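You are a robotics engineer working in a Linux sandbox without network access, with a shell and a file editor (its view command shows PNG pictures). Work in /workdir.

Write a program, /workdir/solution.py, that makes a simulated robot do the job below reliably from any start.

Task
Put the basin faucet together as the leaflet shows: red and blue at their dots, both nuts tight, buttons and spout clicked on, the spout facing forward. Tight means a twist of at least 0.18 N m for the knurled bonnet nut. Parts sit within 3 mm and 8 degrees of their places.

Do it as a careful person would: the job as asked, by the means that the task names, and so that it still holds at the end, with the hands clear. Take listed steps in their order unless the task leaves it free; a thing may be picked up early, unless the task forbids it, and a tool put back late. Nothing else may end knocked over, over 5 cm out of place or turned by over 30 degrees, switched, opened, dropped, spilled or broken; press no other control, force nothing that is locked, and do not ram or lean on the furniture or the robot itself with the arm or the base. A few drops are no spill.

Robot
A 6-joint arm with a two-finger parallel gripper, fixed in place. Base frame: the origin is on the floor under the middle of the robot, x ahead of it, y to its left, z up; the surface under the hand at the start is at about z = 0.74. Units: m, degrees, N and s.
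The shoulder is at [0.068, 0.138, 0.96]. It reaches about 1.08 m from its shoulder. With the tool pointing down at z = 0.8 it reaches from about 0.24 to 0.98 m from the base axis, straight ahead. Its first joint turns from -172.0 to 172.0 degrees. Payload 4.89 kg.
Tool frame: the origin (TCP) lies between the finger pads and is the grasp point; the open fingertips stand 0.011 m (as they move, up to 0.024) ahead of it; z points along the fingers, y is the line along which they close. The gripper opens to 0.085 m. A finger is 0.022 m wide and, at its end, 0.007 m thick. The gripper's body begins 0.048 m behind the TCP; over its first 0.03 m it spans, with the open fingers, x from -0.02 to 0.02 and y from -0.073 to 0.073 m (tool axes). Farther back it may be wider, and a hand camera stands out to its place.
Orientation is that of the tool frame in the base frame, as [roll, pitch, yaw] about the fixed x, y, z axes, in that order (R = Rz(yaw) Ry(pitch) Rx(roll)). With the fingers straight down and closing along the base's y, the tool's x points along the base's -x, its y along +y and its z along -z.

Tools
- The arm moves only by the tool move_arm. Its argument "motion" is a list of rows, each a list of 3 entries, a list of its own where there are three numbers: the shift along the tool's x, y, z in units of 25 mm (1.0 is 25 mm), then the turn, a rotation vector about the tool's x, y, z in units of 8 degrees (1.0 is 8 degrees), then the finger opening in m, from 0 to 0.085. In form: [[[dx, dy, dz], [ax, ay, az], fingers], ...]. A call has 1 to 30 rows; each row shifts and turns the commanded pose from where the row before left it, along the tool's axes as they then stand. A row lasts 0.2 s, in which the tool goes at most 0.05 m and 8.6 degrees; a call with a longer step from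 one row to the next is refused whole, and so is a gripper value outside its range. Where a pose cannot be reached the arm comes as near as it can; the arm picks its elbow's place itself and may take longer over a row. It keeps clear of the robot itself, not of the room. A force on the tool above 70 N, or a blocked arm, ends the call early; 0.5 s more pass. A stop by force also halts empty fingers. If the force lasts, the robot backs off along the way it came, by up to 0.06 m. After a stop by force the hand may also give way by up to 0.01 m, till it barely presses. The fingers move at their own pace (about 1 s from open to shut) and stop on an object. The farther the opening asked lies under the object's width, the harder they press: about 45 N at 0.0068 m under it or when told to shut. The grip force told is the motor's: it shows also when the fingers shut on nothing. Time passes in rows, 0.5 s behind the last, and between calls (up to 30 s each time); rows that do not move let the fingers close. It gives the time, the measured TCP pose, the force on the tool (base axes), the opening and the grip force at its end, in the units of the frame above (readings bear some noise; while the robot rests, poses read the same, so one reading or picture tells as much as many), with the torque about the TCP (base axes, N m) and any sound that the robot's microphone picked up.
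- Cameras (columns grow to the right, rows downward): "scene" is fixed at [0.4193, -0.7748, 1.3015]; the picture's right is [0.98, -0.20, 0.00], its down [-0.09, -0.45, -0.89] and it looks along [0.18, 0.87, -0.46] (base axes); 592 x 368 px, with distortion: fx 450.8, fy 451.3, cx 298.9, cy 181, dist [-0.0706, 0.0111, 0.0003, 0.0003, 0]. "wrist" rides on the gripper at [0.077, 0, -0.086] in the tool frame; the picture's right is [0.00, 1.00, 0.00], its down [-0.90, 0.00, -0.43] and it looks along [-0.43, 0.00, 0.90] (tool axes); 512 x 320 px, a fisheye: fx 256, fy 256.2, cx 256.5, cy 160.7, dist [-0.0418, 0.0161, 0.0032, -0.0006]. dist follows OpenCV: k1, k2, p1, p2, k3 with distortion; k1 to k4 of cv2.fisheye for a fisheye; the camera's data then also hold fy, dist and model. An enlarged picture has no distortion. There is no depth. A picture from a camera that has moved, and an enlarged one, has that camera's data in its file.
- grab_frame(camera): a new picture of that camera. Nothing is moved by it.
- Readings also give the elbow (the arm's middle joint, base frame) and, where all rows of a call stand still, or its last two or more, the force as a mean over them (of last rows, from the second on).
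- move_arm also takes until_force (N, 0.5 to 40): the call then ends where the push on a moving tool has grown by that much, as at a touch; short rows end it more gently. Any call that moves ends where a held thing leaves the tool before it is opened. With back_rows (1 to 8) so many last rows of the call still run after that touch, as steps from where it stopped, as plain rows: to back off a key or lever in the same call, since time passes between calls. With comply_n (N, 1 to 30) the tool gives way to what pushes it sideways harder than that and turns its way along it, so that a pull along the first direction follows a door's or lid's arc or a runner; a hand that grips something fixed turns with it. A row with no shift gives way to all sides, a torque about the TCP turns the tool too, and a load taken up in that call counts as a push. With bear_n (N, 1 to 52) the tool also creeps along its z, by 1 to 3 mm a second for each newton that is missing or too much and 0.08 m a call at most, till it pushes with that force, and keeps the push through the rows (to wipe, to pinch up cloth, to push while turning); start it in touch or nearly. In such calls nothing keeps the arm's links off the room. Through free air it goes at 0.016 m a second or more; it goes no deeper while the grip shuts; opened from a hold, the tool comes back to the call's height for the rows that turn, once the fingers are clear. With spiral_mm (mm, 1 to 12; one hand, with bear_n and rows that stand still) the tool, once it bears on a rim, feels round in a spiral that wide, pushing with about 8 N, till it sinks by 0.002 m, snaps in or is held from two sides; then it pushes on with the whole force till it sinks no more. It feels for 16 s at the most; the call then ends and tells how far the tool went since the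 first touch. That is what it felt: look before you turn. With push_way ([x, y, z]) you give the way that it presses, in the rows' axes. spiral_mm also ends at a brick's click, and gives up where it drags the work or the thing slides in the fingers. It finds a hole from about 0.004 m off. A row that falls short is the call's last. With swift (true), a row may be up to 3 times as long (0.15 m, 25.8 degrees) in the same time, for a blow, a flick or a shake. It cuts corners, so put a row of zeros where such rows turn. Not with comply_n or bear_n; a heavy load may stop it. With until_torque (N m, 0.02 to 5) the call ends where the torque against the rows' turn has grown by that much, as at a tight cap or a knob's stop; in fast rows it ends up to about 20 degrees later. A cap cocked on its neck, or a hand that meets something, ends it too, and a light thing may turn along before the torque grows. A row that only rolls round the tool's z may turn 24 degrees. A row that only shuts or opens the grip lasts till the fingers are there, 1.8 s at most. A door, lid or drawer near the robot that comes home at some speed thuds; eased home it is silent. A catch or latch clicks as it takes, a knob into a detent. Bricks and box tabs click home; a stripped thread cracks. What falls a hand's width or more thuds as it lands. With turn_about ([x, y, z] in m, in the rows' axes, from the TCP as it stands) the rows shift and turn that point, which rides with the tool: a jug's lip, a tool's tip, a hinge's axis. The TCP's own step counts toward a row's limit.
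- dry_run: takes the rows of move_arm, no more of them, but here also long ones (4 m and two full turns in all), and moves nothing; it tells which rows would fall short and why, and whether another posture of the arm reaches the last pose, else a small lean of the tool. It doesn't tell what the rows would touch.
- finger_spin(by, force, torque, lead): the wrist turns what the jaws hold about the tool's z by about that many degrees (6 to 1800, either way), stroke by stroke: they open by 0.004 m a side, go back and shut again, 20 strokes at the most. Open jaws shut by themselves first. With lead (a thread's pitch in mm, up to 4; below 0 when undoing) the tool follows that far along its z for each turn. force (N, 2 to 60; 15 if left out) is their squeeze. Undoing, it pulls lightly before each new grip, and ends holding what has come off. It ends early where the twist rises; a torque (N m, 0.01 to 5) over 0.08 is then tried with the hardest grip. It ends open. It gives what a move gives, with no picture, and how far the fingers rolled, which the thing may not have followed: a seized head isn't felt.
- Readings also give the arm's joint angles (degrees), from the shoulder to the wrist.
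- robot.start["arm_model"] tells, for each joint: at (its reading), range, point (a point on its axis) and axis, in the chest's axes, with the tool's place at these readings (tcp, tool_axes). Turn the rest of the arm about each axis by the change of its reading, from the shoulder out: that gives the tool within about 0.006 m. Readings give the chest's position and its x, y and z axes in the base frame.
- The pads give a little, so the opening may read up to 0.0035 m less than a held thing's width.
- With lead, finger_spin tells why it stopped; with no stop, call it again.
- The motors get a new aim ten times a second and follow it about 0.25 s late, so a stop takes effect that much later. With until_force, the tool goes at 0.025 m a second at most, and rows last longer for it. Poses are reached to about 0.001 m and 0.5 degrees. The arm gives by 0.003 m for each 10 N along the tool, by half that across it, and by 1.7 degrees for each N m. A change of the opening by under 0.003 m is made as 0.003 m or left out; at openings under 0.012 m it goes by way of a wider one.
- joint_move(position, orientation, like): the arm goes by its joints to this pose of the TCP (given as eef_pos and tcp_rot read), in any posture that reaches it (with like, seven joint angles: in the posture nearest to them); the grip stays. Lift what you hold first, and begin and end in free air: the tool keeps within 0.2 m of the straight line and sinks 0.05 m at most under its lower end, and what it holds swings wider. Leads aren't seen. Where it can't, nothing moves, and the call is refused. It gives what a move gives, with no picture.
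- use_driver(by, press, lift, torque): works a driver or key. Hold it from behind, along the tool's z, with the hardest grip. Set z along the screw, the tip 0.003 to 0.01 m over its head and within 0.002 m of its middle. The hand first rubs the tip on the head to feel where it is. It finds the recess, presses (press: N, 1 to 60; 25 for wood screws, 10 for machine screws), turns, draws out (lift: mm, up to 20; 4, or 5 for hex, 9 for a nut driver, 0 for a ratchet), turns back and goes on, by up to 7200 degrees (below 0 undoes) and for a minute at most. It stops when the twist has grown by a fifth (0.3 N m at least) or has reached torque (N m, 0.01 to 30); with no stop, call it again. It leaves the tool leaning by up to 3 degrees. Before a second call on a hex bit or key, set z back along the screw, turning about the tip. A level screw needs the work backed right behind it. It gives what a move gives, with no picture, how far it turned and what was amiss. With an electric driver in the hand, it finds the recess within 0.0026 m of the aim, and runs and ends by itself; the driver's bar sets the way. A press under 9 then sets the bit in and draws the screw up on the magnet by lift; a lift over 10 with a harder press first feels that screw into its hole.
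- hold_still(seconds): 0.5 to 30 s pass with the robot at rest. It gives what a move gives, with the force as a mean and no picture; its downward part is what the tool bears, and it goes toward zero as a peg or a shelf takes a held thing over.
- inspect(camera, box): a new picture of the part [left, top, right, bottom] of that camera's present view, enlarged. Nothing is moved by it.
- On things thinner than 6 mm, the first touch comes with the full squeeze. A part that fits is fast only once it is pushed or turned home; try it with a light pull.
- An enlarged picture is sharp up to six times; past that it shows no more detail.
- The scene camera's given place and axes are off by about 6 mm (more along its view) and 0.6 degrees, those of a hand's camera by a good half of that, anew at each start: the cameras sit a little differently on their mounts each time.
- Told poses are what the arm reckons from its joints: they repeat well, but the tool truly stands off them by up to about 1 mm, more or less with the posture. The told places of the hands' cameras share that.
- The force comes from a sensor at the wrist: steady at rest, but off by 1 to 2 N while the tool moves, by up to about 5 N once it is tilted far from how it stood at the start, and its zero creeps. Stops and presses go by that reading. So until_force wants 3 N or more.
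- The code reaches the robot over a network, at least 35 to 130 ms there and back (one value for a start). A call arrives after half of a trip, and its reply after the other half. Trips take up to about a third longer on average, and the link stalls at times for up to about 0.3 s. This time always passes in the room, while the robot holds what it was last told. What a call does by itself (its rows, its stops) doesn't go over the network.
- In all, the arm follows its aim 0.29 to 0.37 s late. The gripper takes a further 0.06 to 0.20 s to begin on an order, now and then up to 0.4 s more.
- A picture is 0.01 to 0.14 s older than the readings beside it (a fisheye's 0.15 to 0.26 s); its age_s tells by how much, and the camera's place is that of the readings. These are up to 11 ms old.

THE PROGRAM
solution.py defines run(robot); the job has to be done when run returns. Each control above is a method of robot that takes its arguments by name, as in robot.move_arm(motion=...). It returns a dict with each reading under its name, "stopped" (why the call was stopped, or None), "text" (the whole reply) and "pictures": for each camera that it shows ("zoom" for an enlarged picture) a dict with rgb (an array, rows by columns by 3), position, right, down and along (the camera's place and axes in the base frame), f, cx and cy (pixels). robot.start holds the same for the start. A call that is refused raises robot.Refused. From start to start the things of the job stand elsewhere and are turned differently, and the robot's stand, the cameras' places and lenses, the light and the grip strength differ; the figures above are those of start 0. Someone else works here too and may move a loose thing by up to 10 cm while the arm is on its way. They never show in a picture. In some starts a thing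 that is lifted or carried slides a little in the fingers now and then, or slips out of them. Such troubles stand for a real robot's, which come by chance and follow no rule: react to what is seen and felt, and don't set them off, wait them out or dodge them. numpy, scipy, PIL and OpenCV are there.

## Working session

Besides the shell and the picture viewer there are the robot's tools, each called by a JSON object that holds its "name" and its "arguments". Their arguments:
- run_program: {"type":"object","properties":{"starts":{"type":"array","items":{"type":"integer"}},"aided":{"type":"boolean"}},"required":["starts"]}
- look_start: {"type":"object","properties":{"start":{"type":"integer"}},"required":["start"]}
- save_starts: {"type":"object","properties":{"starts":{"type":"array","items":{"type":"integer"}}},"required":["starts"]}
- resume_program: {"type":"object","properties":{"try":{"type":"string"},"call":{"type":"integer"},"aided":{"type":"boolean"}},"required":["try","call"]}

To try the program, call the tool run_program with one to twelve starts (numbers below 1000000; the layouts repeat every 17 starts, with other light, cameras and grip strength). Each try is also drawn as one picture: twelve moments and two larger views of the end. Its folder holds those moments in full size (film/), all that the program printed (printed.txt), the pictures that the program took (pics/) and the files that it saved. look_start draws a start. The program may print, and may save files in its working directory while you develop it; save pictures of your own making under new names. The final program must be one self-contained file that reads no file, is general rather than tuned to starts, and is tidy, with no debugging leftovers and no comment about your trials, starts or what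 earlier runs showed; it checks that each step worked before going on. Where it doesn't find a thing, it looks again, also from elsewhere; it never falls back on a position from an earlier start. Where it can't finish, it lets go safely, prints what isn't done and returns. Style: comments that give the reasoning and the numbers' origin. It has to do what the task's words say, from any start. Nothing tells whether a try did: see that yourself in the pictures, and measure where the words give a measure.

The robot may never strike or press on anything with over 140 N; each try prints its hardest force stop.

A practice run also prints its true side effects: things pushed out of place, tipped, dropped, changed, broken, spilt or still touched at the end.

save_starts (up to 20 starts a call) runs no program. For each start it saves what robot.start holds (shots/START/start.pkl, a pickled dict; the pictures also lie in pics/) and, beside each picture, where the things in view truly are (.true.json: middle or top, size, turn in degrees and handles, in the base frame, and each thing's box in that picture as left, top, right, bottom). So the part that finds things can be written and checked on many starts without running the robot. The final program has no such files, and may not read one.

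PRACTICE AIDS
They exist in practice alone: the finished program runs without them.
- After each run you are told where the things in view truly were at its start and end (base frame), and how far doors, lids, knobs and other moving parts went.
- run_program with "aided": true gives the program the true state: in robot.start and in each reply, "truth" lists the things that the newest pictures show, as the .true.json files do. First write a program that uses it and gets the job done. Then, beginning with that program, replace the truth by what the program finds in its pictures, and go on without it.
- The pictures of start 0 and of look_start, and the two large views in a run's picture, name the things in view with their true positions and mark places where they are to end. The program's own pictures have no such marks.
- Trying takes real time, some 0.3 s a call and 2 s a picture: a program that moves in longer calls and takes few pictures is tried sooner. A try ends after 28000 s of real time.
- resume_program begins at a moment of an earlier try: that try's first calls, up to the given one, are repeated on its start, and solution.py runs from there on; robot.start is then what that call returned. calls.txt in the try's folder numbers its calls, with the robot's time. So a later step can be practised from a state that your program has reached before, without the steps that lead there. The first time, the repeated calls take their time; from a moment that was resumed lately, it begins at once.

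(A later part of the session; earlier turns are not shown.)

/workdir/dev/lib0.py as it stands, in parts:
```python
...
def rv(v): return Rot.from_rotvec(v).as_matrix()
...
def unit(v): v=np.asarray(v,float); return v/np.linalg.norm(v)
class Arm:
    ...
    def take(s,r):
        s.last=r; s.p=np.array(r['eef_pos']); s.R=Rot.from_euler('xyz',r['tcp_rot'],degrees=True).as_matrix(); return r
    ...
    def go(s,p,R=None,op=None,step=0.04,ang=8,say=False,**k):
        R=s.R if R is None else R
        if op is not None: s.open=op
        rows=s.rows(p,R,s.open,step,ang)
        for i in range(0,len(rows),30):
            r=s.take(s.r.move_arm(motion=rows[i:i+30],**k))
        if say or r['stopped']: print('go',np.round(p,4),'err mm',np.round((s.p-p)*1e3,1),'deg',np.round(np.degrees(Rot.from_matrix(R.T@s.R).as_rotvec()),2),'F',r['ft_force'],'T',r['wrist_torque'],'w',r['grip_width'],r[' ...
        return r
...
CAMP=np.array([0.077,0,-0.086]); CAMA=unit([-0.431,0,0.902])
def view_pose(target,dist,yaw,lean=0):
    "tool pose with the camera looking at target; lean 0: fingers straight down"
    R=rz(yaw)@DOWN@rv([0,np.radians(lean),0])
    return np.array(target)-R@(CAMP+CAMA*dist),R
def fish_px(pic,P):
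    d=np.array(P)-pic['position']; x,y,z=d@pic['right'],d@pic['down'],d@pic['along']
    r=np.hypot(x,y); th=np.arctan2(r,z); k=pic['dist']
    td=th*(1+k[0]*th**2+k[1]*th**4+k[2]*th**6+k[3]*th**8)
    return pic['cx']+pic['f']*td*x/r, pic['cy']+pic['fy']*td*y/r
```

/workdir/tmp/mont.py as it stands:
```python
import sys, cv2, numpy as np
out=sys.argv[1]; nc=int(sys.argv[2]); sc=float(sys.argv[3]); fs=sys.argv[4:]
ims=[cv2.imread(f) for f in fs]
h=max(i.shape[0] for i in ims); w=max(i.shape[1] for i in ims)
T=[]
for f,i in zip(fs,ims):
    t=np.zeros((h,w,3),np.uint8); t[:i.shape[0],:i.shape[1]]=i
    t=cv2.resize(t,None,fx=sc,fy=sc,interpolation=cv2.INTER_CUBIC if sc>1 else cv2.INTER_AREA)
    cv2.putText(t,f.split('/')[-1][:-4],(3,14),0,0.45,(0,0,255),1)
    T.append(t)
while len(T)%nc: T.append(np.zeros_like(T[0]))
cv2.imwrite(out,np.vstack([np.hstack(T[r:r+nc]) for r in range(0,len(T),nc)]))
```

```bash
cd /workdir; head -c 2500 runs/006_start7/printed.txt; ls runs/006_start7/pics | tr '\n' ' '; python3 tmp/mont.py tmp/m.png 4 0.9 $(ls runs/006_start7/pics/*.png | tail -n +3)
```

```text
go [0.5003 0.3831 1.053 ] err mm [0.5 0.2 0.5] deg [ 0.1  0.2 -0. ] F [-0.6, -0.1, 0.5] T [0.04, -0.08, 0.01] w 0.0852 0.1 t 2.0 None
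dict_keys(['stopped', 'text', 'time_s', 'eef_pos', 'tcp_rot', 'ft_force', 'wrist_torque', 'grip_width', 'finger_force', 'joint angles', 'elbow', "joints allow a turn about the tool's z of", 'chest position', 'chest axes', 'truth', 'pictures']) dict_keys([]) 1.427314043045044
time_s: 2.0
eef_pos: [0.5008, 0.3833, 1.0535]
tcp_rot: [-179.9, -0.2, -140.0]
ft_force: [-0.6, -0.1, 0.5]
wrist_torque: [0.04, -0.08, 0.01]
grip_width: 0.0852
finger_force: 0.1
joint angles: [27.8, 11.6, 0.0, 90.2, 101.7, 90.2, -12.2]
elbow: [0.1329, 0.046, 1.3761]
joints allow a turn about the tool's z of: [180.0, -160.0]
chest position: [0.0001, 0.0, 0.96]
chest axes: [[1.0, -0.0001, 0.0], [0.0001, 1.0, 0.0], [0.0, 0.0, 1.0]]
dict_keys(['stopped', 'text', 'taken', 'truth', 'pictures']) taken 2.2520029544830322
[{'name': 'red valve cartridge', 'centre': [0.831, 0.28, 0.77], 'size': [0.02, 0.02, 0.061], 'yaw': 151.0, 'tilt': 0, 'foot_top_z': [0.74, 0.801]}, {'name': 'chrome valve cover', 'centre': [0.167, 0.562, 0.76], 'size': [0.044, 0.044, 0.041], 'yaw': 113.0, 'tilt': 0, 'foot_top_z': [0.74, 0.781]}, {'name': 'cross handle', 'centre': [0.395, 0.731, 0.748], 'size': [0.057, 0.057, 0.016], 'yaw': -45.0, 'tilt': 0, 'foot_top_z': [0.74, 0.756]}, {'name': 'blue valve cartridge', 'centre': [0.413, 0.584, 0.77], 'size': [0.02, 0.02, 0.061], 'yaw': -140.0, 'tilt': 0, 'foot_top_z': [0.74, 0.801]}, {'name': 'chrome valve cover', 'centre': [0.809, 0.16, 0.76], 'size': [0.044, 0.044, 0.041], 'yaw': 43.0, 'tilt': 0, 'foot_top_z': [0.74, 0.781]}, {'name': 'cross handle', 'centre': [0.732, 0.469, 0.748], 'size': [0.057, 0.057, 0.016], 'yaw': -40.0, 'tilt': 0, 'foot_top_z': [0.74, 0.756]}, {'name': 'black spout seal', 'centre': [0.881, 0.327, 0.744], 'size': [0.031, 0.031, 0.008], 'yaw': 98.0, 'tilt': 0, 'foot_top_z':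 [0.74, 0.748]}, {'name': 'drain lift rod', 'centre': [0.506, 0.62, 0.793], 'size': [0.014, 0.014, 0.082], 'yaw': -17.0, 'tilt': 0, 'foot_top_z': [0.752, 0.834]}, {'name': 'knurled bonnet nut', 'centre': [0.385, 0.523, 0.748], 'size': [0.036, 0.036, 0.016], 'yaw': 30.0, 'tilt': 0, 'foot_top_z': [0.74, 0.756]}, {'name': 'red index button', 'centre': [0.463, 0.532, 0.746], 'size': [0.018, 0.018, 0.012], 'yaw': 126.0, 'tilt': 0, 'foot_top_z': [0.74, 0.751]}, {'name': 'knurled bonnet nut', 'centre': [0.942, 0.391, 0.748], 'size': [0.036, 0.036, 0.016], 'yaw'000_scene.json 000_scene.png 000_wrist.json 000_wrist.png 002_wrist.json 002_wrist.png 003_zoom.json 003_zoom.png 004_zoom.json 004_zoom.png 005_zoom.json 005_zoom.png 007_zoom.json 007_zoom.png 010_zoom.json 010_zoom.png 013_zoom.json 013_zoom.png 015_zoom.json 015_zoom.png 018_zoom.json 018_zoom.png 020_zoom.json 020_zoom.png 022_zoom.json 022_zoom.png 025_zoom.json 025_zoom.png 
```

View /workdir/tmp/m.png

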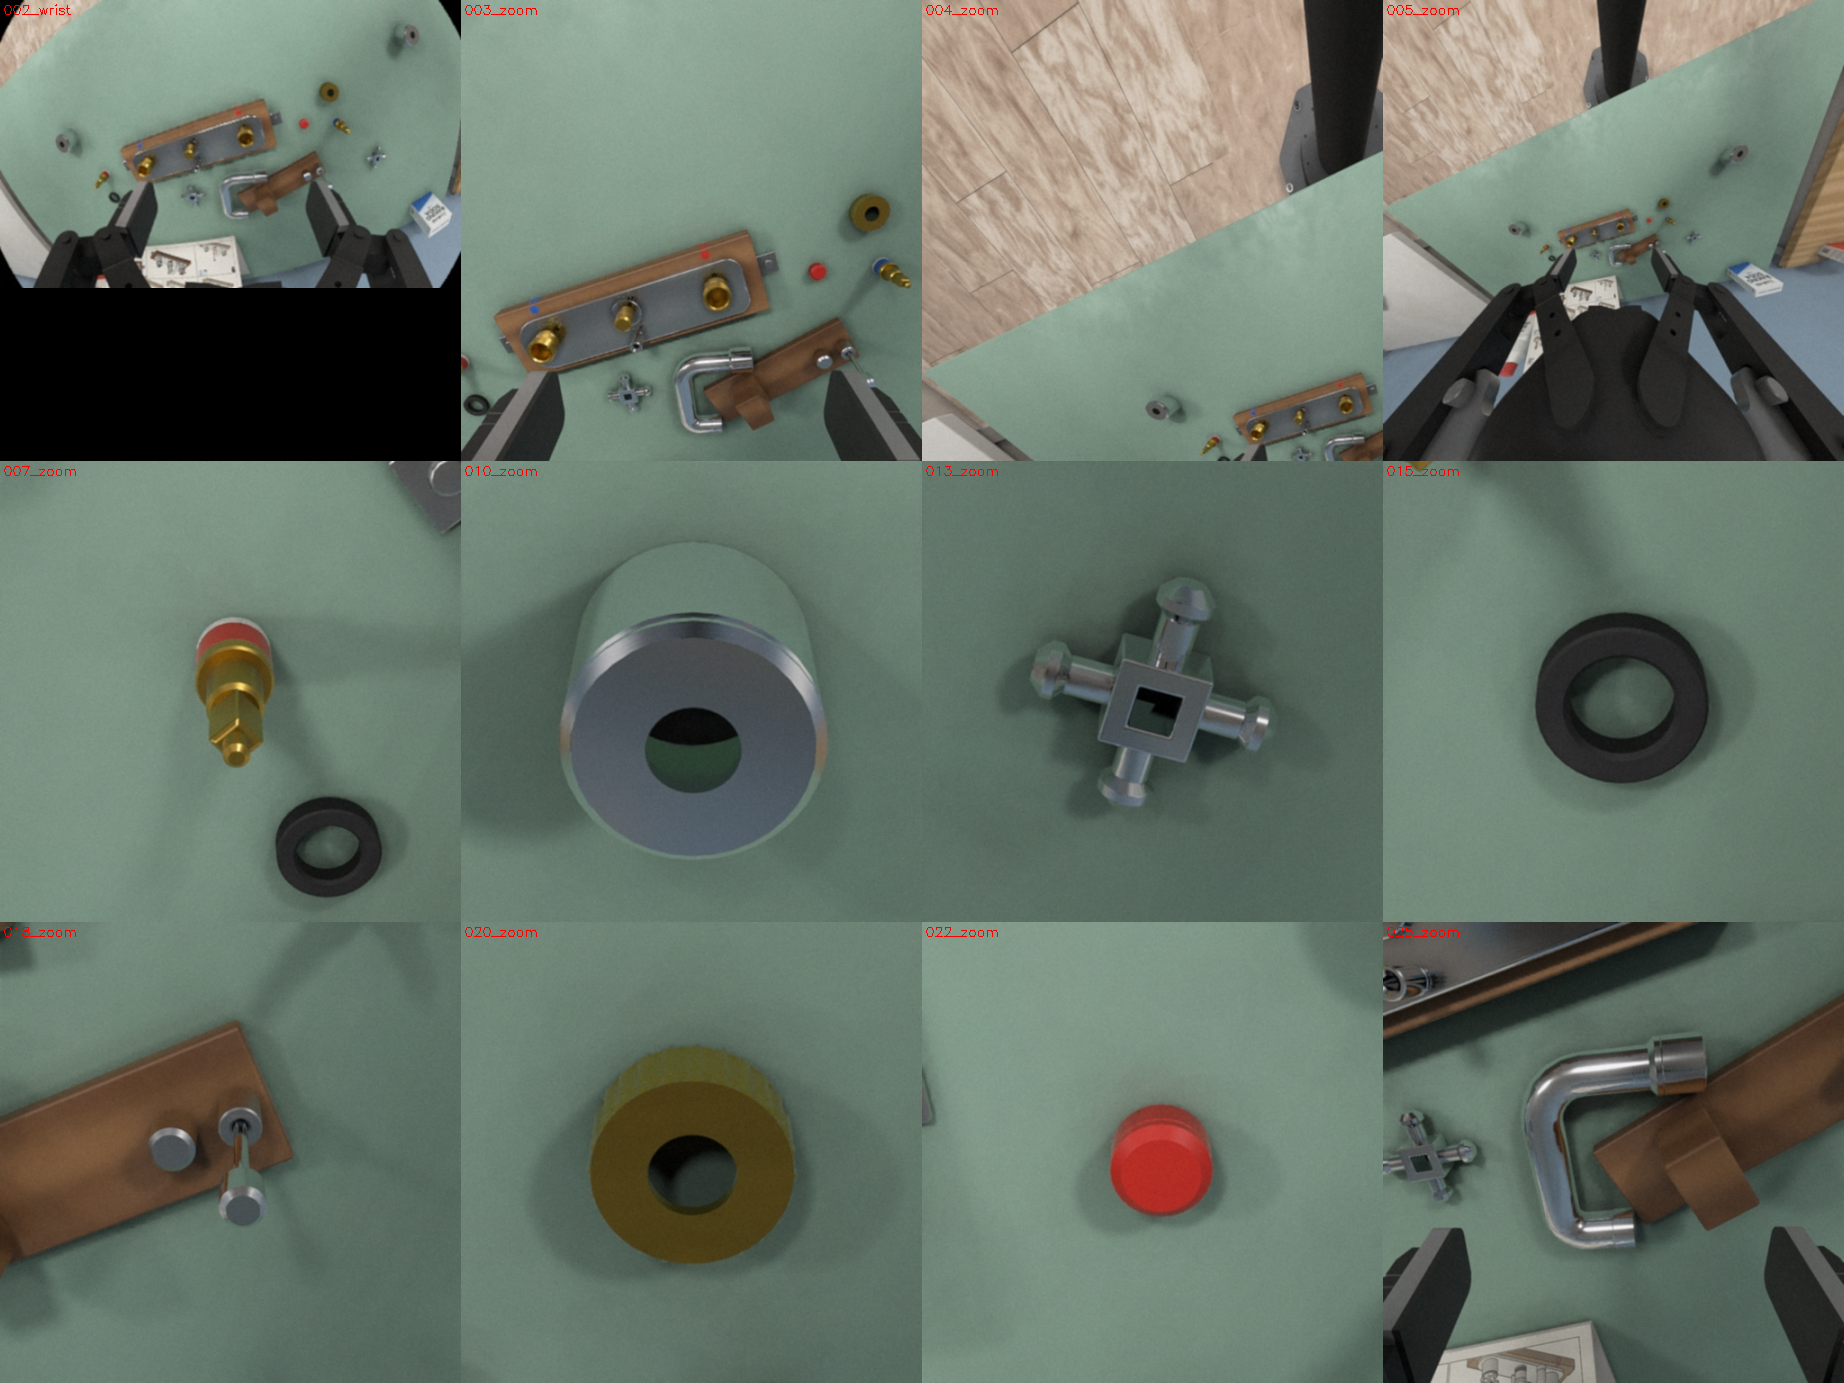

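```bash
cd /workdir; cat >> dev/lib0.py <<'E'
import pickle
class Kin:
    def __init__(s,start):
        m=start['arm_model']; s.idx=[0,1,3,4,5,6]
        s.q0=np.radians(m['at'])[s.idx]; s.lim=np.radians(m['range'])[s.idx]
        s.pt=np.array(m['point'])[s.idx]+start['chest position']; s.ax=np.array([unit(m['axis'][i]) for i in s.idx])
        s.tcp=np.array(m['tcp'])+start['chest position']; s.R0=np.array(m['tool_axes']).T
    def fk(s,q):
        R=np.eye(3); t=np.zeros(3); P=[];A=[]
        for i in range(6):
            P.append(R@s.pt[i]+t); A.append(R@s.ax[i])
            Ri=rv(s.ax[i]*(q[i]-s.q0[i])); t=t+R@(s.pt[i]-Ri@s.pt[i]); R=R@Ri
        return R@s.tcp+t,R@s.R0,np.array(P),np.array(A)
def shot(a,target,size,log,tag=''):
    "zoom picture of a square of that size about the target"
    w=a.r.start['pictures']['wrist']
    pic=dict(w); pic['position']=a.p+a.R@CAMP; pic['along']=a.R@CAMA; pic['right']=a.R[:,1]; pic['down']=np.cross(pic['along'],pic['right'])
    u,v=fish_px(pic,target); h=max(42,256*size/2/np.linalg.norm(target-pic['position']))
    r=a.r.inspect(camera='wrist',box=[int(u-h),int(v-h),int(u+h),int(v+h)])
    z=r['pictures']['zoom']; z['tool_p']=a.p.copy(); z['tool_R']=a.R.copy(); z['tag']=tag; log.append(z); return z
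def settle(a):
    return a.take(a.r.hold_still(seconds=0.5))
E
cat > solution.py <<'E'
import sys; sys.path.insert(0,'/workdir/dev')
from lib0 import *
def run(robot):
    a=Arm(robot); log=[]
    def st(tag): print(tag,a.p,a.last['tcp_rot'],a.last['time_s'],a.last['ft_force'])
    p0=a.p.copy(); st('start')
    z=[[0,0,0],[0,0,0],0.085]
    a.take(robot.move_arm(motion=[[[0,-1.6,0],[0,0,0],0.085]]*5)); st('after -0.2 y')
    settle(a); st('settle'); settle(a); st('settle')
    a.take(robot.move_arm(motion=[[[0,1.6,0],[0,0,0],0.085]]*5)); st('back')
    a.take(robot.move_arm(motion=[z])); st('zero'); settle(a); st('settle')
    for i in range(3):
        a.take(robot.move_arm(motion=[[[0,0.01,0],[0,0,0],0.085]])); st('+0.25mm')
    a.take(robot.move_arm(motion=[[[0,0,0],[0,0,3],0.085]]*3)); st('roll 72')
    a.take(robot.move_arm(motion=[[[0,0,0],[0,0,-3],0.085]]*3)); st('roll back');settle(a); st('settle')
    print(robot.dry_run(motion=[[[0,0,4],[0,0,0],0.085],[[-40,0,0],[0,0,0],0.085]])['text'])
    c=np.array([0.6,0.45,0.78])
    for yaw,lean,d in [(35,0,0.3),(35,25,0.3),(125,0,0.3),(125,25,0.3),(190,10,0.3),(-55,0,0.3),(-55,25,0.3),(-110,15,0.3),(35,-20,0.3)]:
        p,R=view_pose(c,d,yaw,lean)
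        a.go(p,R,say=True); settle(a); print('   ',np.round((a.p-p)*1e3,1),a.last['joint angles'])
        shot(a,c,0.34,log)
    pickle.dump(log,open('log.pkl','wb'))
E
```

```text
(no output)
```

{"name": "run_program", "arguments": {"starts": [7]}}

```text
start 7: the program ran to its end; ended at 43 s after 40 calls; force stops 0; side effects: none; picture: runs/007_start7/film.png
truly, at the start (base frame, m): red valve cartridge middle [0.831, 0.28, 0.77], turned 151.0 degrees; chrome valve cover middle [0.167, 0.562, 0.76], turned 113.0 degrees; cross handle middle [0.395, 0.731, 0.748], turned -45.0 degrees; blue valve cartridge middle [0.413, 0.584, 0.77], turned -140.0 degrees; chrome valve cover middle [0.809, 0.16, 0.76], turned 43.0 degrees; cross handle middle [0.732, 0.469, 0.748], turned -40.0 degrees; black spout seal middle [0.881, 0.327, 0.744], turned 98.0 degrees; drain lift rod middle [0.506, 0.62, 0.793], turned -17.0 degrees; knurled bonnet nut middle [0.385, 0.523, 0.748], turned 30.0 degrees; red index button middle [0.463, 0.532, 0.746], turned 126.0 degrees; knurled bonnet nut middle [0.942, 0.391, 0.748], turned 57.0 degrees; blue index button middle [0.829, 0.394, 0.746], turned -141.0 degrees; faucet spout middle [0.66, 0.55, 0.753], turned -44.0 degrees
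truly, at the end (base frame, m): red valve cartridge middle [0.831, 0.28, 0.77], turned 151.0 degrees; chrome valve cover middle [0.167, 0.562, 0.76], turned 113.0 degrees; cross handle middle [0.395, 0.731, 0.748], turned -45.0 degrees; blue valve cartridge middle [0.413, 0.584, 0.77], turned -140.0 degrees; chrome valve cover middle [0.809, 0.16, 0.76], turned 43.0 degrees; cross handle middle [0.732, 0.469, 0.748], turned -40.0 degrees; black spout seal middle [0.881, 0.327, 0.744], turned 98.0 degrees; drain lift rod middle [0.506, 0.62, 0.793], turned -17.0 degrees; knurled bonnet nut middle [0.385, 0.523, 0.748], turned 30.0 degrees; red index button middle [0.463, 0.532, 0.746], turned 126.0 degrees; knurled bonnet nut middle [0.942, 0.391, 0.748], turned 57.0 degrees; blue index button middle [0.829, 0.394, 0.746], turned -141.0 degrees; faucet spout middle [0.66, 0.55, 0.753], turned -44.0 degrees; spout rest middle [0.586, 0.596, 0.768], turned -17.0 degrees
7 1.0994] [-179.9, -0.1, -180.0] 7.4 [0.5, 0.8, 0.3]
+0.25mm [0.3502 0.4347 1.0994] [-179.9, -0.1, -180.0] 8.3 [0.4, 0.6, 0.3]
+0.25mm [0.3502 0.4347 1.0994] [-179.9, -0.1, -180.0] 9.1 [0.7, 0.7, 0.3]
+0.25mm [0.3502 0.4347 1.0994] [-179.9, -0.1, -180.0] 10.0 [0.6, 0.6, 0.2]
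roll 72 [0.3502 0.4347 1.0995] [-179.8, 0.1, 107.9] 11.3 [0.2, -0.3, 0.0]
roll back [0.3502 0.4348 1.0995] [180.0, 0.0, -179.9] 12.6 [-0.1, -0.5, 0.1]
settle [0.3502 0.4348 1.0995] [-179.9, 0.0, 179.9] 13.7 [-0.2, -0.6, 0.0]
would fall short: row 2 (row 2: joint 3 at its end (1 is at the shoulder); short by 0.527 m and 0.0 degrees; no clear posture reaches the last pose from here)
go [0.5571 0.42   0.9647] err mm [ 0.2  0.7 -1.3] deg [-0.2  0.1  0. ] F [0.3, 0.7, -0.3] T [-0.09, 0.05, 0.01] w 0.0852 0.1 t 16.0 None
    [ 0.1  0.8 -1.3] [28.3, 23.9, 0.0, 87.5, 111.4, 89.8, -6.7]
go [0.6251 0.4676 0.9695] err mm [-0.3 -0.2 -0. ] deg [ 0.3  0.1 -0. ] F [0.8, -0.7, -0.3] T [0.12, 0.14, -0.08] w 0.0852 0.1 t 18.7 None
    [-0.3 -0.3 -0. ] [29.9, 53.8, 0.0, 33.4, 62.1, 92.4, -4.6]
go [0.63   0.4071 0.9647] err mm [0.7 0.5 0.4] deg [ 0.4 -0.2 -0.1] F [0.3, 0.8, 0.0] T [-0.11, 0.05, 0.01] w 0.0852 0.0 t 22.9 None
    [0.6 0.5 0.2] [24.4, 30.2, 0.0, 77.8, 108.3, 89.8, -100.5]
go [0.5824 0.4751 0.9695] err mm [-0.8  0.3 -0.5] deg [-0.04  0.    0.09] F [0.8, -0.1, 0.7] T [0.05, 0.13, 0.02] w 0.0852 0.1 t 25.6 None
    [-0.1  0.1 -0. ] [39.7, 34.4, 0.0, 73.1, 105.3, 114.8, -84.8]
go [0.6192 0.4534 0.971 ] err mm [-0.5  0.1 -0.9] deg [-0.18  0.   -0.1 ] F [-0.5, 0.7, 0.5] T [-0.11, -0.04, 0.0] w 0.0852 0.1 t 29.2 None
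    [-0.4  0.  -0.8] [29.5, 28.9, 0.0, 81.9, 120.2, 93.6, -160.7]
go [0.57   0.4929 0.9647] err mm [ 42.3 -33.6   4.8] deg [-9.02  5.2  99.89] F [0.1, 0.4, 0.5] T [-0.04, 0.02, 0.04] w 0.0852 0.1 t 31.7 None
    [ 42.3 -33.6   4.9] [29.8, 28.8, 0.0, 82.0, 119.6, 92.3, -175.2]
go [0.6176 0.4249 0.9695] err mm [-5.9 35.1 -0.1] deg [-30.46 -12.97  95.92] F [0.6, 0.3, 0.6] T [-0.02, 0.08, 0.03] w 0.0852 0.1 t 33.7 None
    [-5.9 35.1 -0.1] [29.9, 28.9, 0.0, 81.9, 119.6, 92.3, -175.1]
go [0.6009 0.4526 0.9719] err mm [10.4  8.2 -2.3] deg [-10.8   -6.27  44.07] F [0.9, 0.1, 1.3] T [0.0, 0.15, 0.04] w 0.0852 0.1 t 35.8 None
    [10.4  8.2 -2.2] [29.9, 28.9, 0.0, 81.9, 119.6, 92.3, -175.0]
go [0.508  0.3856 0.9356] err mm [-0.4 -0.6  0.4] deg [-0.04  0.1  -0.38] F [-0.1, 1.7, 0.8] T [-0.26, 0.04, -0.02] w 0.0852 0.0 t 42.0 None
    [-0.4 -0.5  0.3] [26.3, 12.3, 0.0, 116.4, 148.3, 87.0, -8.7]
```

```bash
cd /workdir; head -8 runs/007_start7/printed.txt; python3 tmp/mont.py tmp/m.png 3 1 $(ls runs/007_start7/pics/*zoom.png | sed -n '1,5p;9p')
```

```text
start [0.3504 0.4346 1.0987] [-179.9, -0.1, -180.0] 0.0 [0.0, 0.0, 0.0]
after -0.2 y [0.3503 0.2345 1.0992] [179.8, -0.1, 180.0] 1.6 [0.0, 0.7, 0.1]
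settle [0.3504 0.2348 1.099 ] [180.0, -0.1, -180.0] 2.7 [0.3, 0.7, 0.0]
settle [0.3504 0.2348 1.099 ] [180.0, -0.1, -180.0] 3.8 [0.1, 0.9, 0.1]
back [0.3498 0.4352 1.0996] [-179.7, 0.0, -180.0] 5.5 [-0.1, 0.6, 0.2]
zero [0.3502 0.4347 1.0994] [-179.9, -0.1, -180.0] 6.3 [0.4, 0.4, 0.4]
settle [0.3502 0.4347 1.0994] [-179.9, -0.1, -180.0] 7.4 [0.5, 0.8, 0.3]
+0.25mm [0.3502 0.4347 1.0994] [-179.9, -0.1, -180.0] 8.3 [0.4, 0.6, 0.3]
```

View /workdir/tmp/m.png

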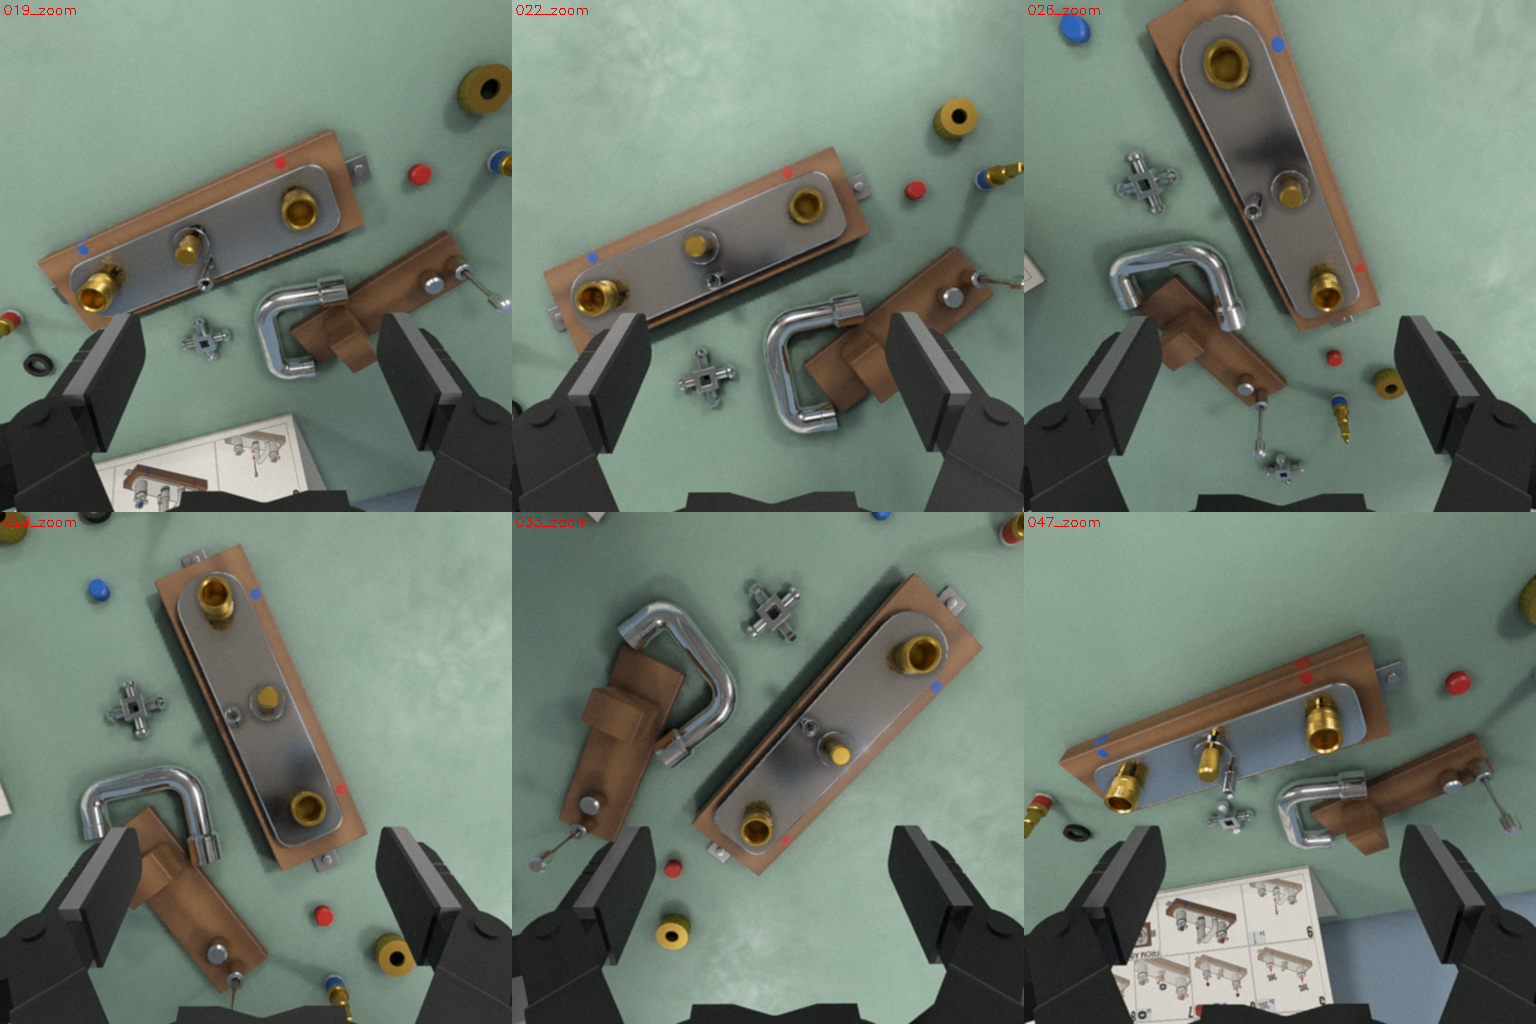

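```bash
cd /workdir; cat > solution.py <<'E'
import sys; sys.path.insert(0,'/workdir/dev')
from lib0 import *
def run(robot):
    a=Arm(robot); log=[]
    p0=a.p.copy()
    def st(tag): print(tag,np.round((a.p-p0)*1e3,1),a.last['tcp_rot'])
    for d,n in [(0.4,8),(-1,4),(2,2)]:
        for i in range(n):
            a.take(robot.move_arm(motion=[[[0,d/25,0],[0,0,0],0.085]])); st(f'y{d}')
    for d,n in [(0.4,6),(-1,3)]:
        for i in range(n):
            a.take(robot.move_arm(motion=[[[-d/25,0,0],[0,0,0],0.085]])); st(f'x{d}')
    for i in range(5):
        a.take(robot.move_arm(motion=[[[0,0,0],[0.2/8,0,0],0.085]])); st('rx.2')
    c=np.array([0.6,0.45,0.78])
    A=np.array([0.548,0.508,0.785]); M=np.array([0.618,0.440,0.785]); B=np.array([0.69,0.37,0.785])
    def look(c,d,yaw,lean,size,tag,roll=0):
        p,R=view_pose(c,d,yaw,lean)
        if roll:
            R2=R@rv([np.radians(roll),0,0]); p=c-R2@(CAMP+CAMA*d); R=R2
        a.go(p,R); a.go(p,R); settle(a); shot(a,c,size,log,tag)
    for yaw,lean in [(35,0),(35,-30),(110,0),(110,25),(170,10),(100,-25),(30,10),(-50,0),(-50,25),(-110,15),(-40,-25)]:
        p,R=view_pose(M,0.26,yaw,lean); a.go(p,R); a.go(p,R); settle(a)
        for t,n in [(A,'A'),(M,'M'),(B,'B')]: shot(a,t,0.11,log,n)
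    pickle.dump(log,open('log.pkl','wb'))
E
```

```text
(no output)
```

{"name": "run_program", "arguments": {"starts": [7]}}

```text
start 7: the program ran to its end; ended at 74 s after 94 calls; force stops 0; side effects: none; picture: runs/008_start7/film.png
truly, at the start (base frame, m): red valve cartridge middle [0.831, 0.28, 0.77], turned 151.0 degrees; chrome valve cover middle [0.167, 0.562, 0.76], turned 113.0 degrees; cross handle middle [0.395, 0.731, 0.748], turned -45.0 degrees; blue valve cartridge middle [0.413, 0.584, 0.77], turned -140.0 degrees; chrome valve cover middle [0.809, 0.16, 0.76], turned 43.0 degrees; cross handle middle [0.732, 0.469, 0.748], turned -40.0 degrees; black spout seal middle [0.881, 0.327, 0.744], turned 98.0 degrees; drain lift rod middle [0.506, 0.62, 0.793], turned -17.0 degrees; knurled bonnet nut middle [0.385, 0.523, 0.748], turned 30.0 degrees; red index button middle [0.463, 0.532, 0.746], turned 126.0 degrees; knurled bonnet nut middle [0.942, 0.391, 0.748], turned 57.0 degrees; blue index button middle [0.829, 0.394, 0.746], turned -141.0 degrees; faucet spout middle [0.66, 0.55, 0.753], turned -44.0 degrees
truly, at the end (base frame, m): red valve cartridge middle [0.831, 0.28, 0.77], turned 151.0 degrees; chrome valve cover middle [0.167, 0.562, 0.76], turned 113.0 degrees; cross handle middle [0.395, 0.731, 0.748], turned -45.0 degrees; blue valve cartridge middle [0.413, 0.584, 0.77], turned -140.0 degrees; chrome valve cover middle [0.809, 0.16, 0.76], turned 43.0 degrees; cross handle middle [0.732, 0.469, 0.748], turned -40.0 degrees; black spout seal middle [0.881, 0.327, 0.744], turned 98.0 degrees; drain lift rod middle [0.506, 0.62, 0.793], turned -17.0 degrees; knurled bonnet nut middle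 [0.385, 0.523, 0.748], turned 30.0 degrees; red index button middle [0.463, 0.532, 0.746], turned 126.0 degrees; knurled bonnet nut middle [0.942, 0.391, 0.748], turned 57.0 degrees; blue index button middle [0.829, 0.394, 0.746], turned -141.0 degrees; faucet spout middle [0.66, 0.55, 0.753], turned -44.0 degrees; spout rest middle [0.586, 0.596, 0.768], turned -17.0 degrees
y0.4 [0.1 0.  0. ] [-179.9, -0.1, -180.0]
y0.4 [-0.5  0.9  0.3] [-179.9, -0.1, -180.0]
y0.4 [-0.4  0.9  0.2] [-179.9, -0.1, -180.0]
y0.4 [0.6 1.4 0.1] [-179.9, -0.1, -180.0]
y0.4 [-0.2  2.5  0.3] [-179.9, -0.1, -180.0]
y0.4 [-0.1  2.4  0.2] [-179.9, -0.1, -180.0]
y0.4 [-0.1  2.4  0.3] [-179.9, -0.1, -180.0]
y0.4 [0.4 3.9 0.2] [-179.9, -0.1, -180.0]
y-1 [-0.1  2.6  0.1] [-179.9, -0.1, -180.0]
y-1 [0.4 1.5 0.3] [-179.9, -0.1, -180.0]
y-1 [0.1 0.3 0.2] [-179.9, -0.1, -180.0]
y-1 [ 0.7 -0.7  0.4] [-179.9, -0.1, -180.0]
y2 [0.  1.7 0.7] [-179.9, -0.1, -180.0]
y2 [-0.1  2.8  0.6] [-179.9, -0.1, -180.0]
x0.4 [0.7 3.3 0.4] [-179.9, -0.1, -180.0]
x0.4 [0.7 3.3 0.4] [-179.9, -0.1, -180.0]
x0.4 [0.7 3.3 0.4] [-179.9, -0.1, -180.0]
x0.4 [1.5 3.7 0.5] [-179.9, -0.1, -180.0]
x0.4 [1.9 3.1 0.5] [-179.9, -0.1, -180.0]
x0.4 [2.9 3.5 0.3] [-179.9, -0.1, -180.0]
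x-1 [1.9 3.  0.6] [-179.9, -0.1, -180.0]
x-1 [0.4 3.4 0.6] [-179.9, -0.1, -180.0]
x-1 [-0.4  2.9  0.6] [-179.9, -0.1, -180.0]
rx.2 [-0.3  2.9  0.6] [-179.9, -0.1, -180.0]
rx.2 [-0.3  2.8  0.6] [-179.5, 0.2, -180.0]
rx.2 [-0.4  3.   0.4] [-179.2, -0.2, 180.0]
rx.2 [-0.3  3.   0.6] [-179.2, -0.3, 180.0]
rx.2 [-0.3  3.1  0.5] [-178.8, 0.0, -180.0]
```

```bash
cd /workdir
python3 tmp/mont.py tmp/m.png 3 1 $(ls runs/008_start7/pics/*zoom.png | sed -n '1,6p;10,12p')
```

```text
(no output)
```

View /workdir/tmp/m.png

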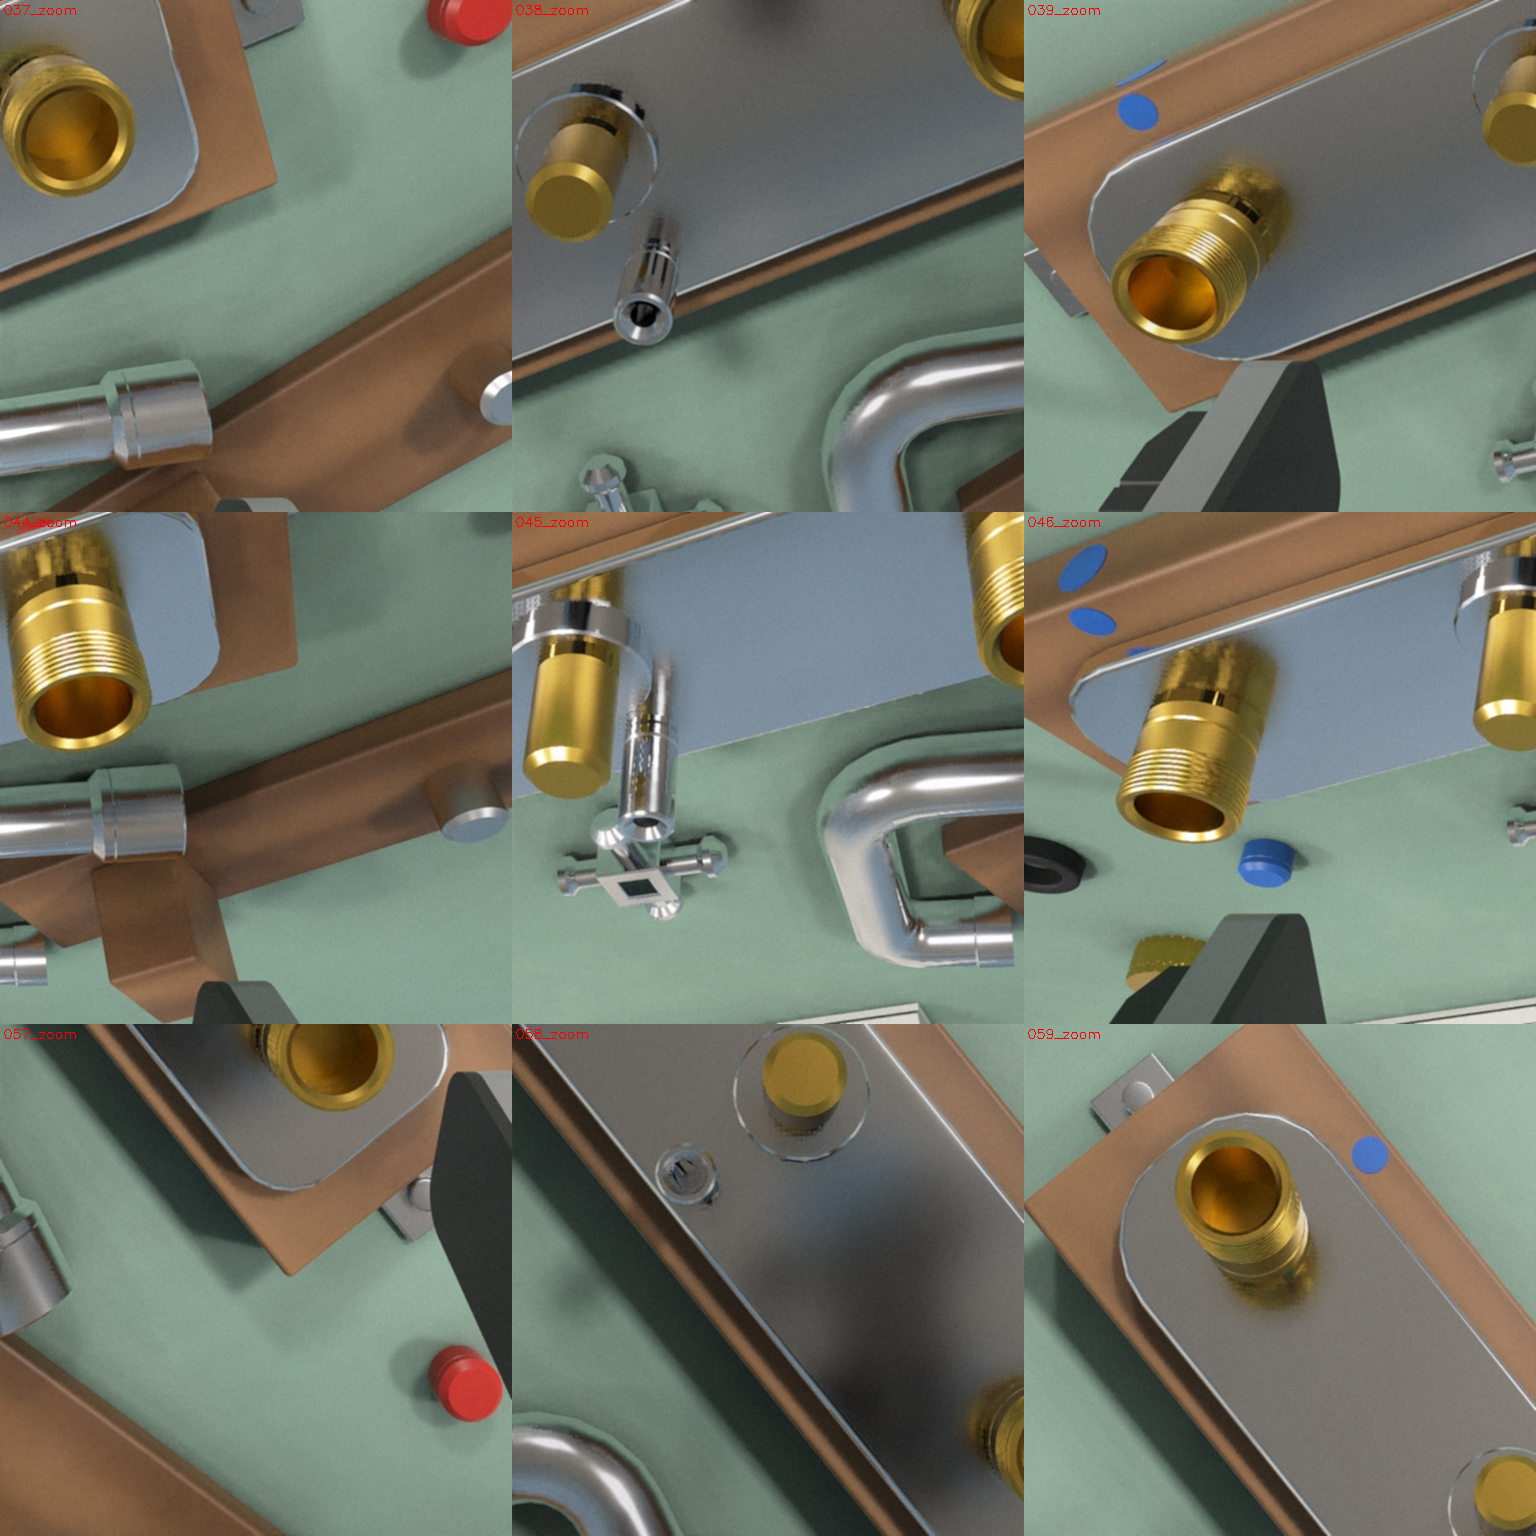

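```bash
cd /workdir; cat > dev/vis0.py <<'E'
import numpy as np, cv2, pickle
from scipy.optimize import least_squares
from lib0 import rv, rz, unit
class View:
    def __init__(s,pic,cal=np.zeros(6)):
        s.pic=pic; s.rgb=pic['rgb']; s.f=pic['f']; s.c=np.array([pic['cx'],pic['cy']]); s.set(cal)
    def set(s,cal):
        R=np.array([s.pic['right'],s.pic['down'],s.pic['along']]).T
        u,_,vt=np.linalg.svd(R); R=u@vt
        s.o=s.pic['position']+R@cal[:3]; s.R=R@rv(cal[3:6]); return s
    def px(s,P):
        d=(np.asarray(P)-s.o)@s.R; return s.c+s.f*d[...,:2]/d[...,2:]
    def ray(s,uv):
        uv=np.asarray(uv,float); d=np.concatenate([(uv-s.c)/s.f,np.ones(uv.shape[:-1]+(1,))],-1)@s.R.T
        return d/np.linalg.norm(d,axis=-1,keepdims=True)
    def onz(s,uv,z):
        d=s.ray(uv); return s.o+d*((z-s.o[2])/d[...,2:])
def blobs(mask,amin=8):
    n,lab,st,c=cv2.connectedComponentsWithStats(mask.astype(np.uint8))
    return [(c[i],st[i],lab==i) for i in range(1,n) if st[i,4]>=amin]
def colour(rgb,name):
    r,g,b=[rgb[...,i].astype(float)+4 for i in range(3)]
    if name=='red': return (r>2.2*g)&(b>0.65*g)
    if name=='blue': return (b>1.9*r)&(b>1.3*g)
E
cat > tmp/c1.py <<'E'
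import sys; sys.path.insert(0,'/workdir/dev')
from vis0 import *
np.set_printoptions(precision=4,suppress=True,linewidth=150)
L=pickle.load(open('runs/007_start7/log.pkl','rb'))+pickle.load(open('runs/008_start7/log.pkl','rb'))
V=[View(p) for p in L]
g={'red':V[1].onz([275,173],0.762),'blue':V[1].onz([81,257],0.762)}
print(g)
obs=[]
for i,v in enumerate(V):
    for n in g:
        e=v.px(g[n]); B=[b for b in blobs(colour(v.rgb,n))]
        if not B: continue
        b=min(B,key=lambda b:np.linalg.norm(b[0]-e))
        sc=v.f/np.linalg.norm(g[n]-v.o)
        cosv=abs(unit(g[n]-v.o)[2])
        dia=2*np.sqrt(b[1][4]/np.pi/cosv)/sc
        if np.linalg.norm(b[0]-e)/sc<0.008 and 0.007<dia<0.010: obs.append((i,n,b[0],sc,dia))
def res(x):
    P={'red':x[6:9],'blue':x[9:12]}
    return np.concatenate([(V[i].set(x[:6]).px(P[n])+x[12:14]-uv)/sc*1e3 for i,n,uv,sc,d in obs])
r=least_squares(res,np.r_[np.zeros(6),g['red'],g['blue'],0,0],x_scale=0.001,loss='soft_l1',f_scale=0.3)
print(r.x[:3]*1e3,np.degrees(r.x[3:6]),r.x[6:9],r.x[9:12],r.x[12:],np.linalg.norm(r.x[6:9]-r.x[9:12]))
for o,e in zip(obs,res(r.x).reshape(-1,2)): print(o[0],o[1],round(o[4]*1e3,2),e.round(2))
np.save('tmp/cal7.npy',r.x)
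E
python3 tmp/c1.py
```

```text
{'red': array([0.5262, 0.421 , 0.762 ]), 'blue': array([0.6949, 0.3173, 0.762 ])}
[-0.936  -0.6249 -4.4068] [0.143  0.1893 0.0497] [0.5236 0.4193 0.761 ] [0.6962 0.3138 0.7609] [ 0.5285 -0.454 ] 0.2022898021187711
0 red 9.9 [0.06 0.18]
1 red 8.39 [ 0.05 -0.17]
1 blue 9.1 [-0.02 -0.07]
2 red 9.11 [-0.06 -0.2 ]
3 red 8.12 [0.07 0.03]
3 blue 9.13 [-0.07  0.11]
4 blue 8.46 [-0.16 -0.  ]
5 blue 8.25 [-0.01 -0.02]
6 blue 8.46 [0.04 0.05]
7 blue 8.18 [0.15 0.03]
8 blue 9.92 [-0.06  0.05]
32 blue 9.44 [-0.08  0.12]
40 blue 8.99 [ 0.08 -0.03]
41 blue 9.36 [ 0.02 -0.13]
```

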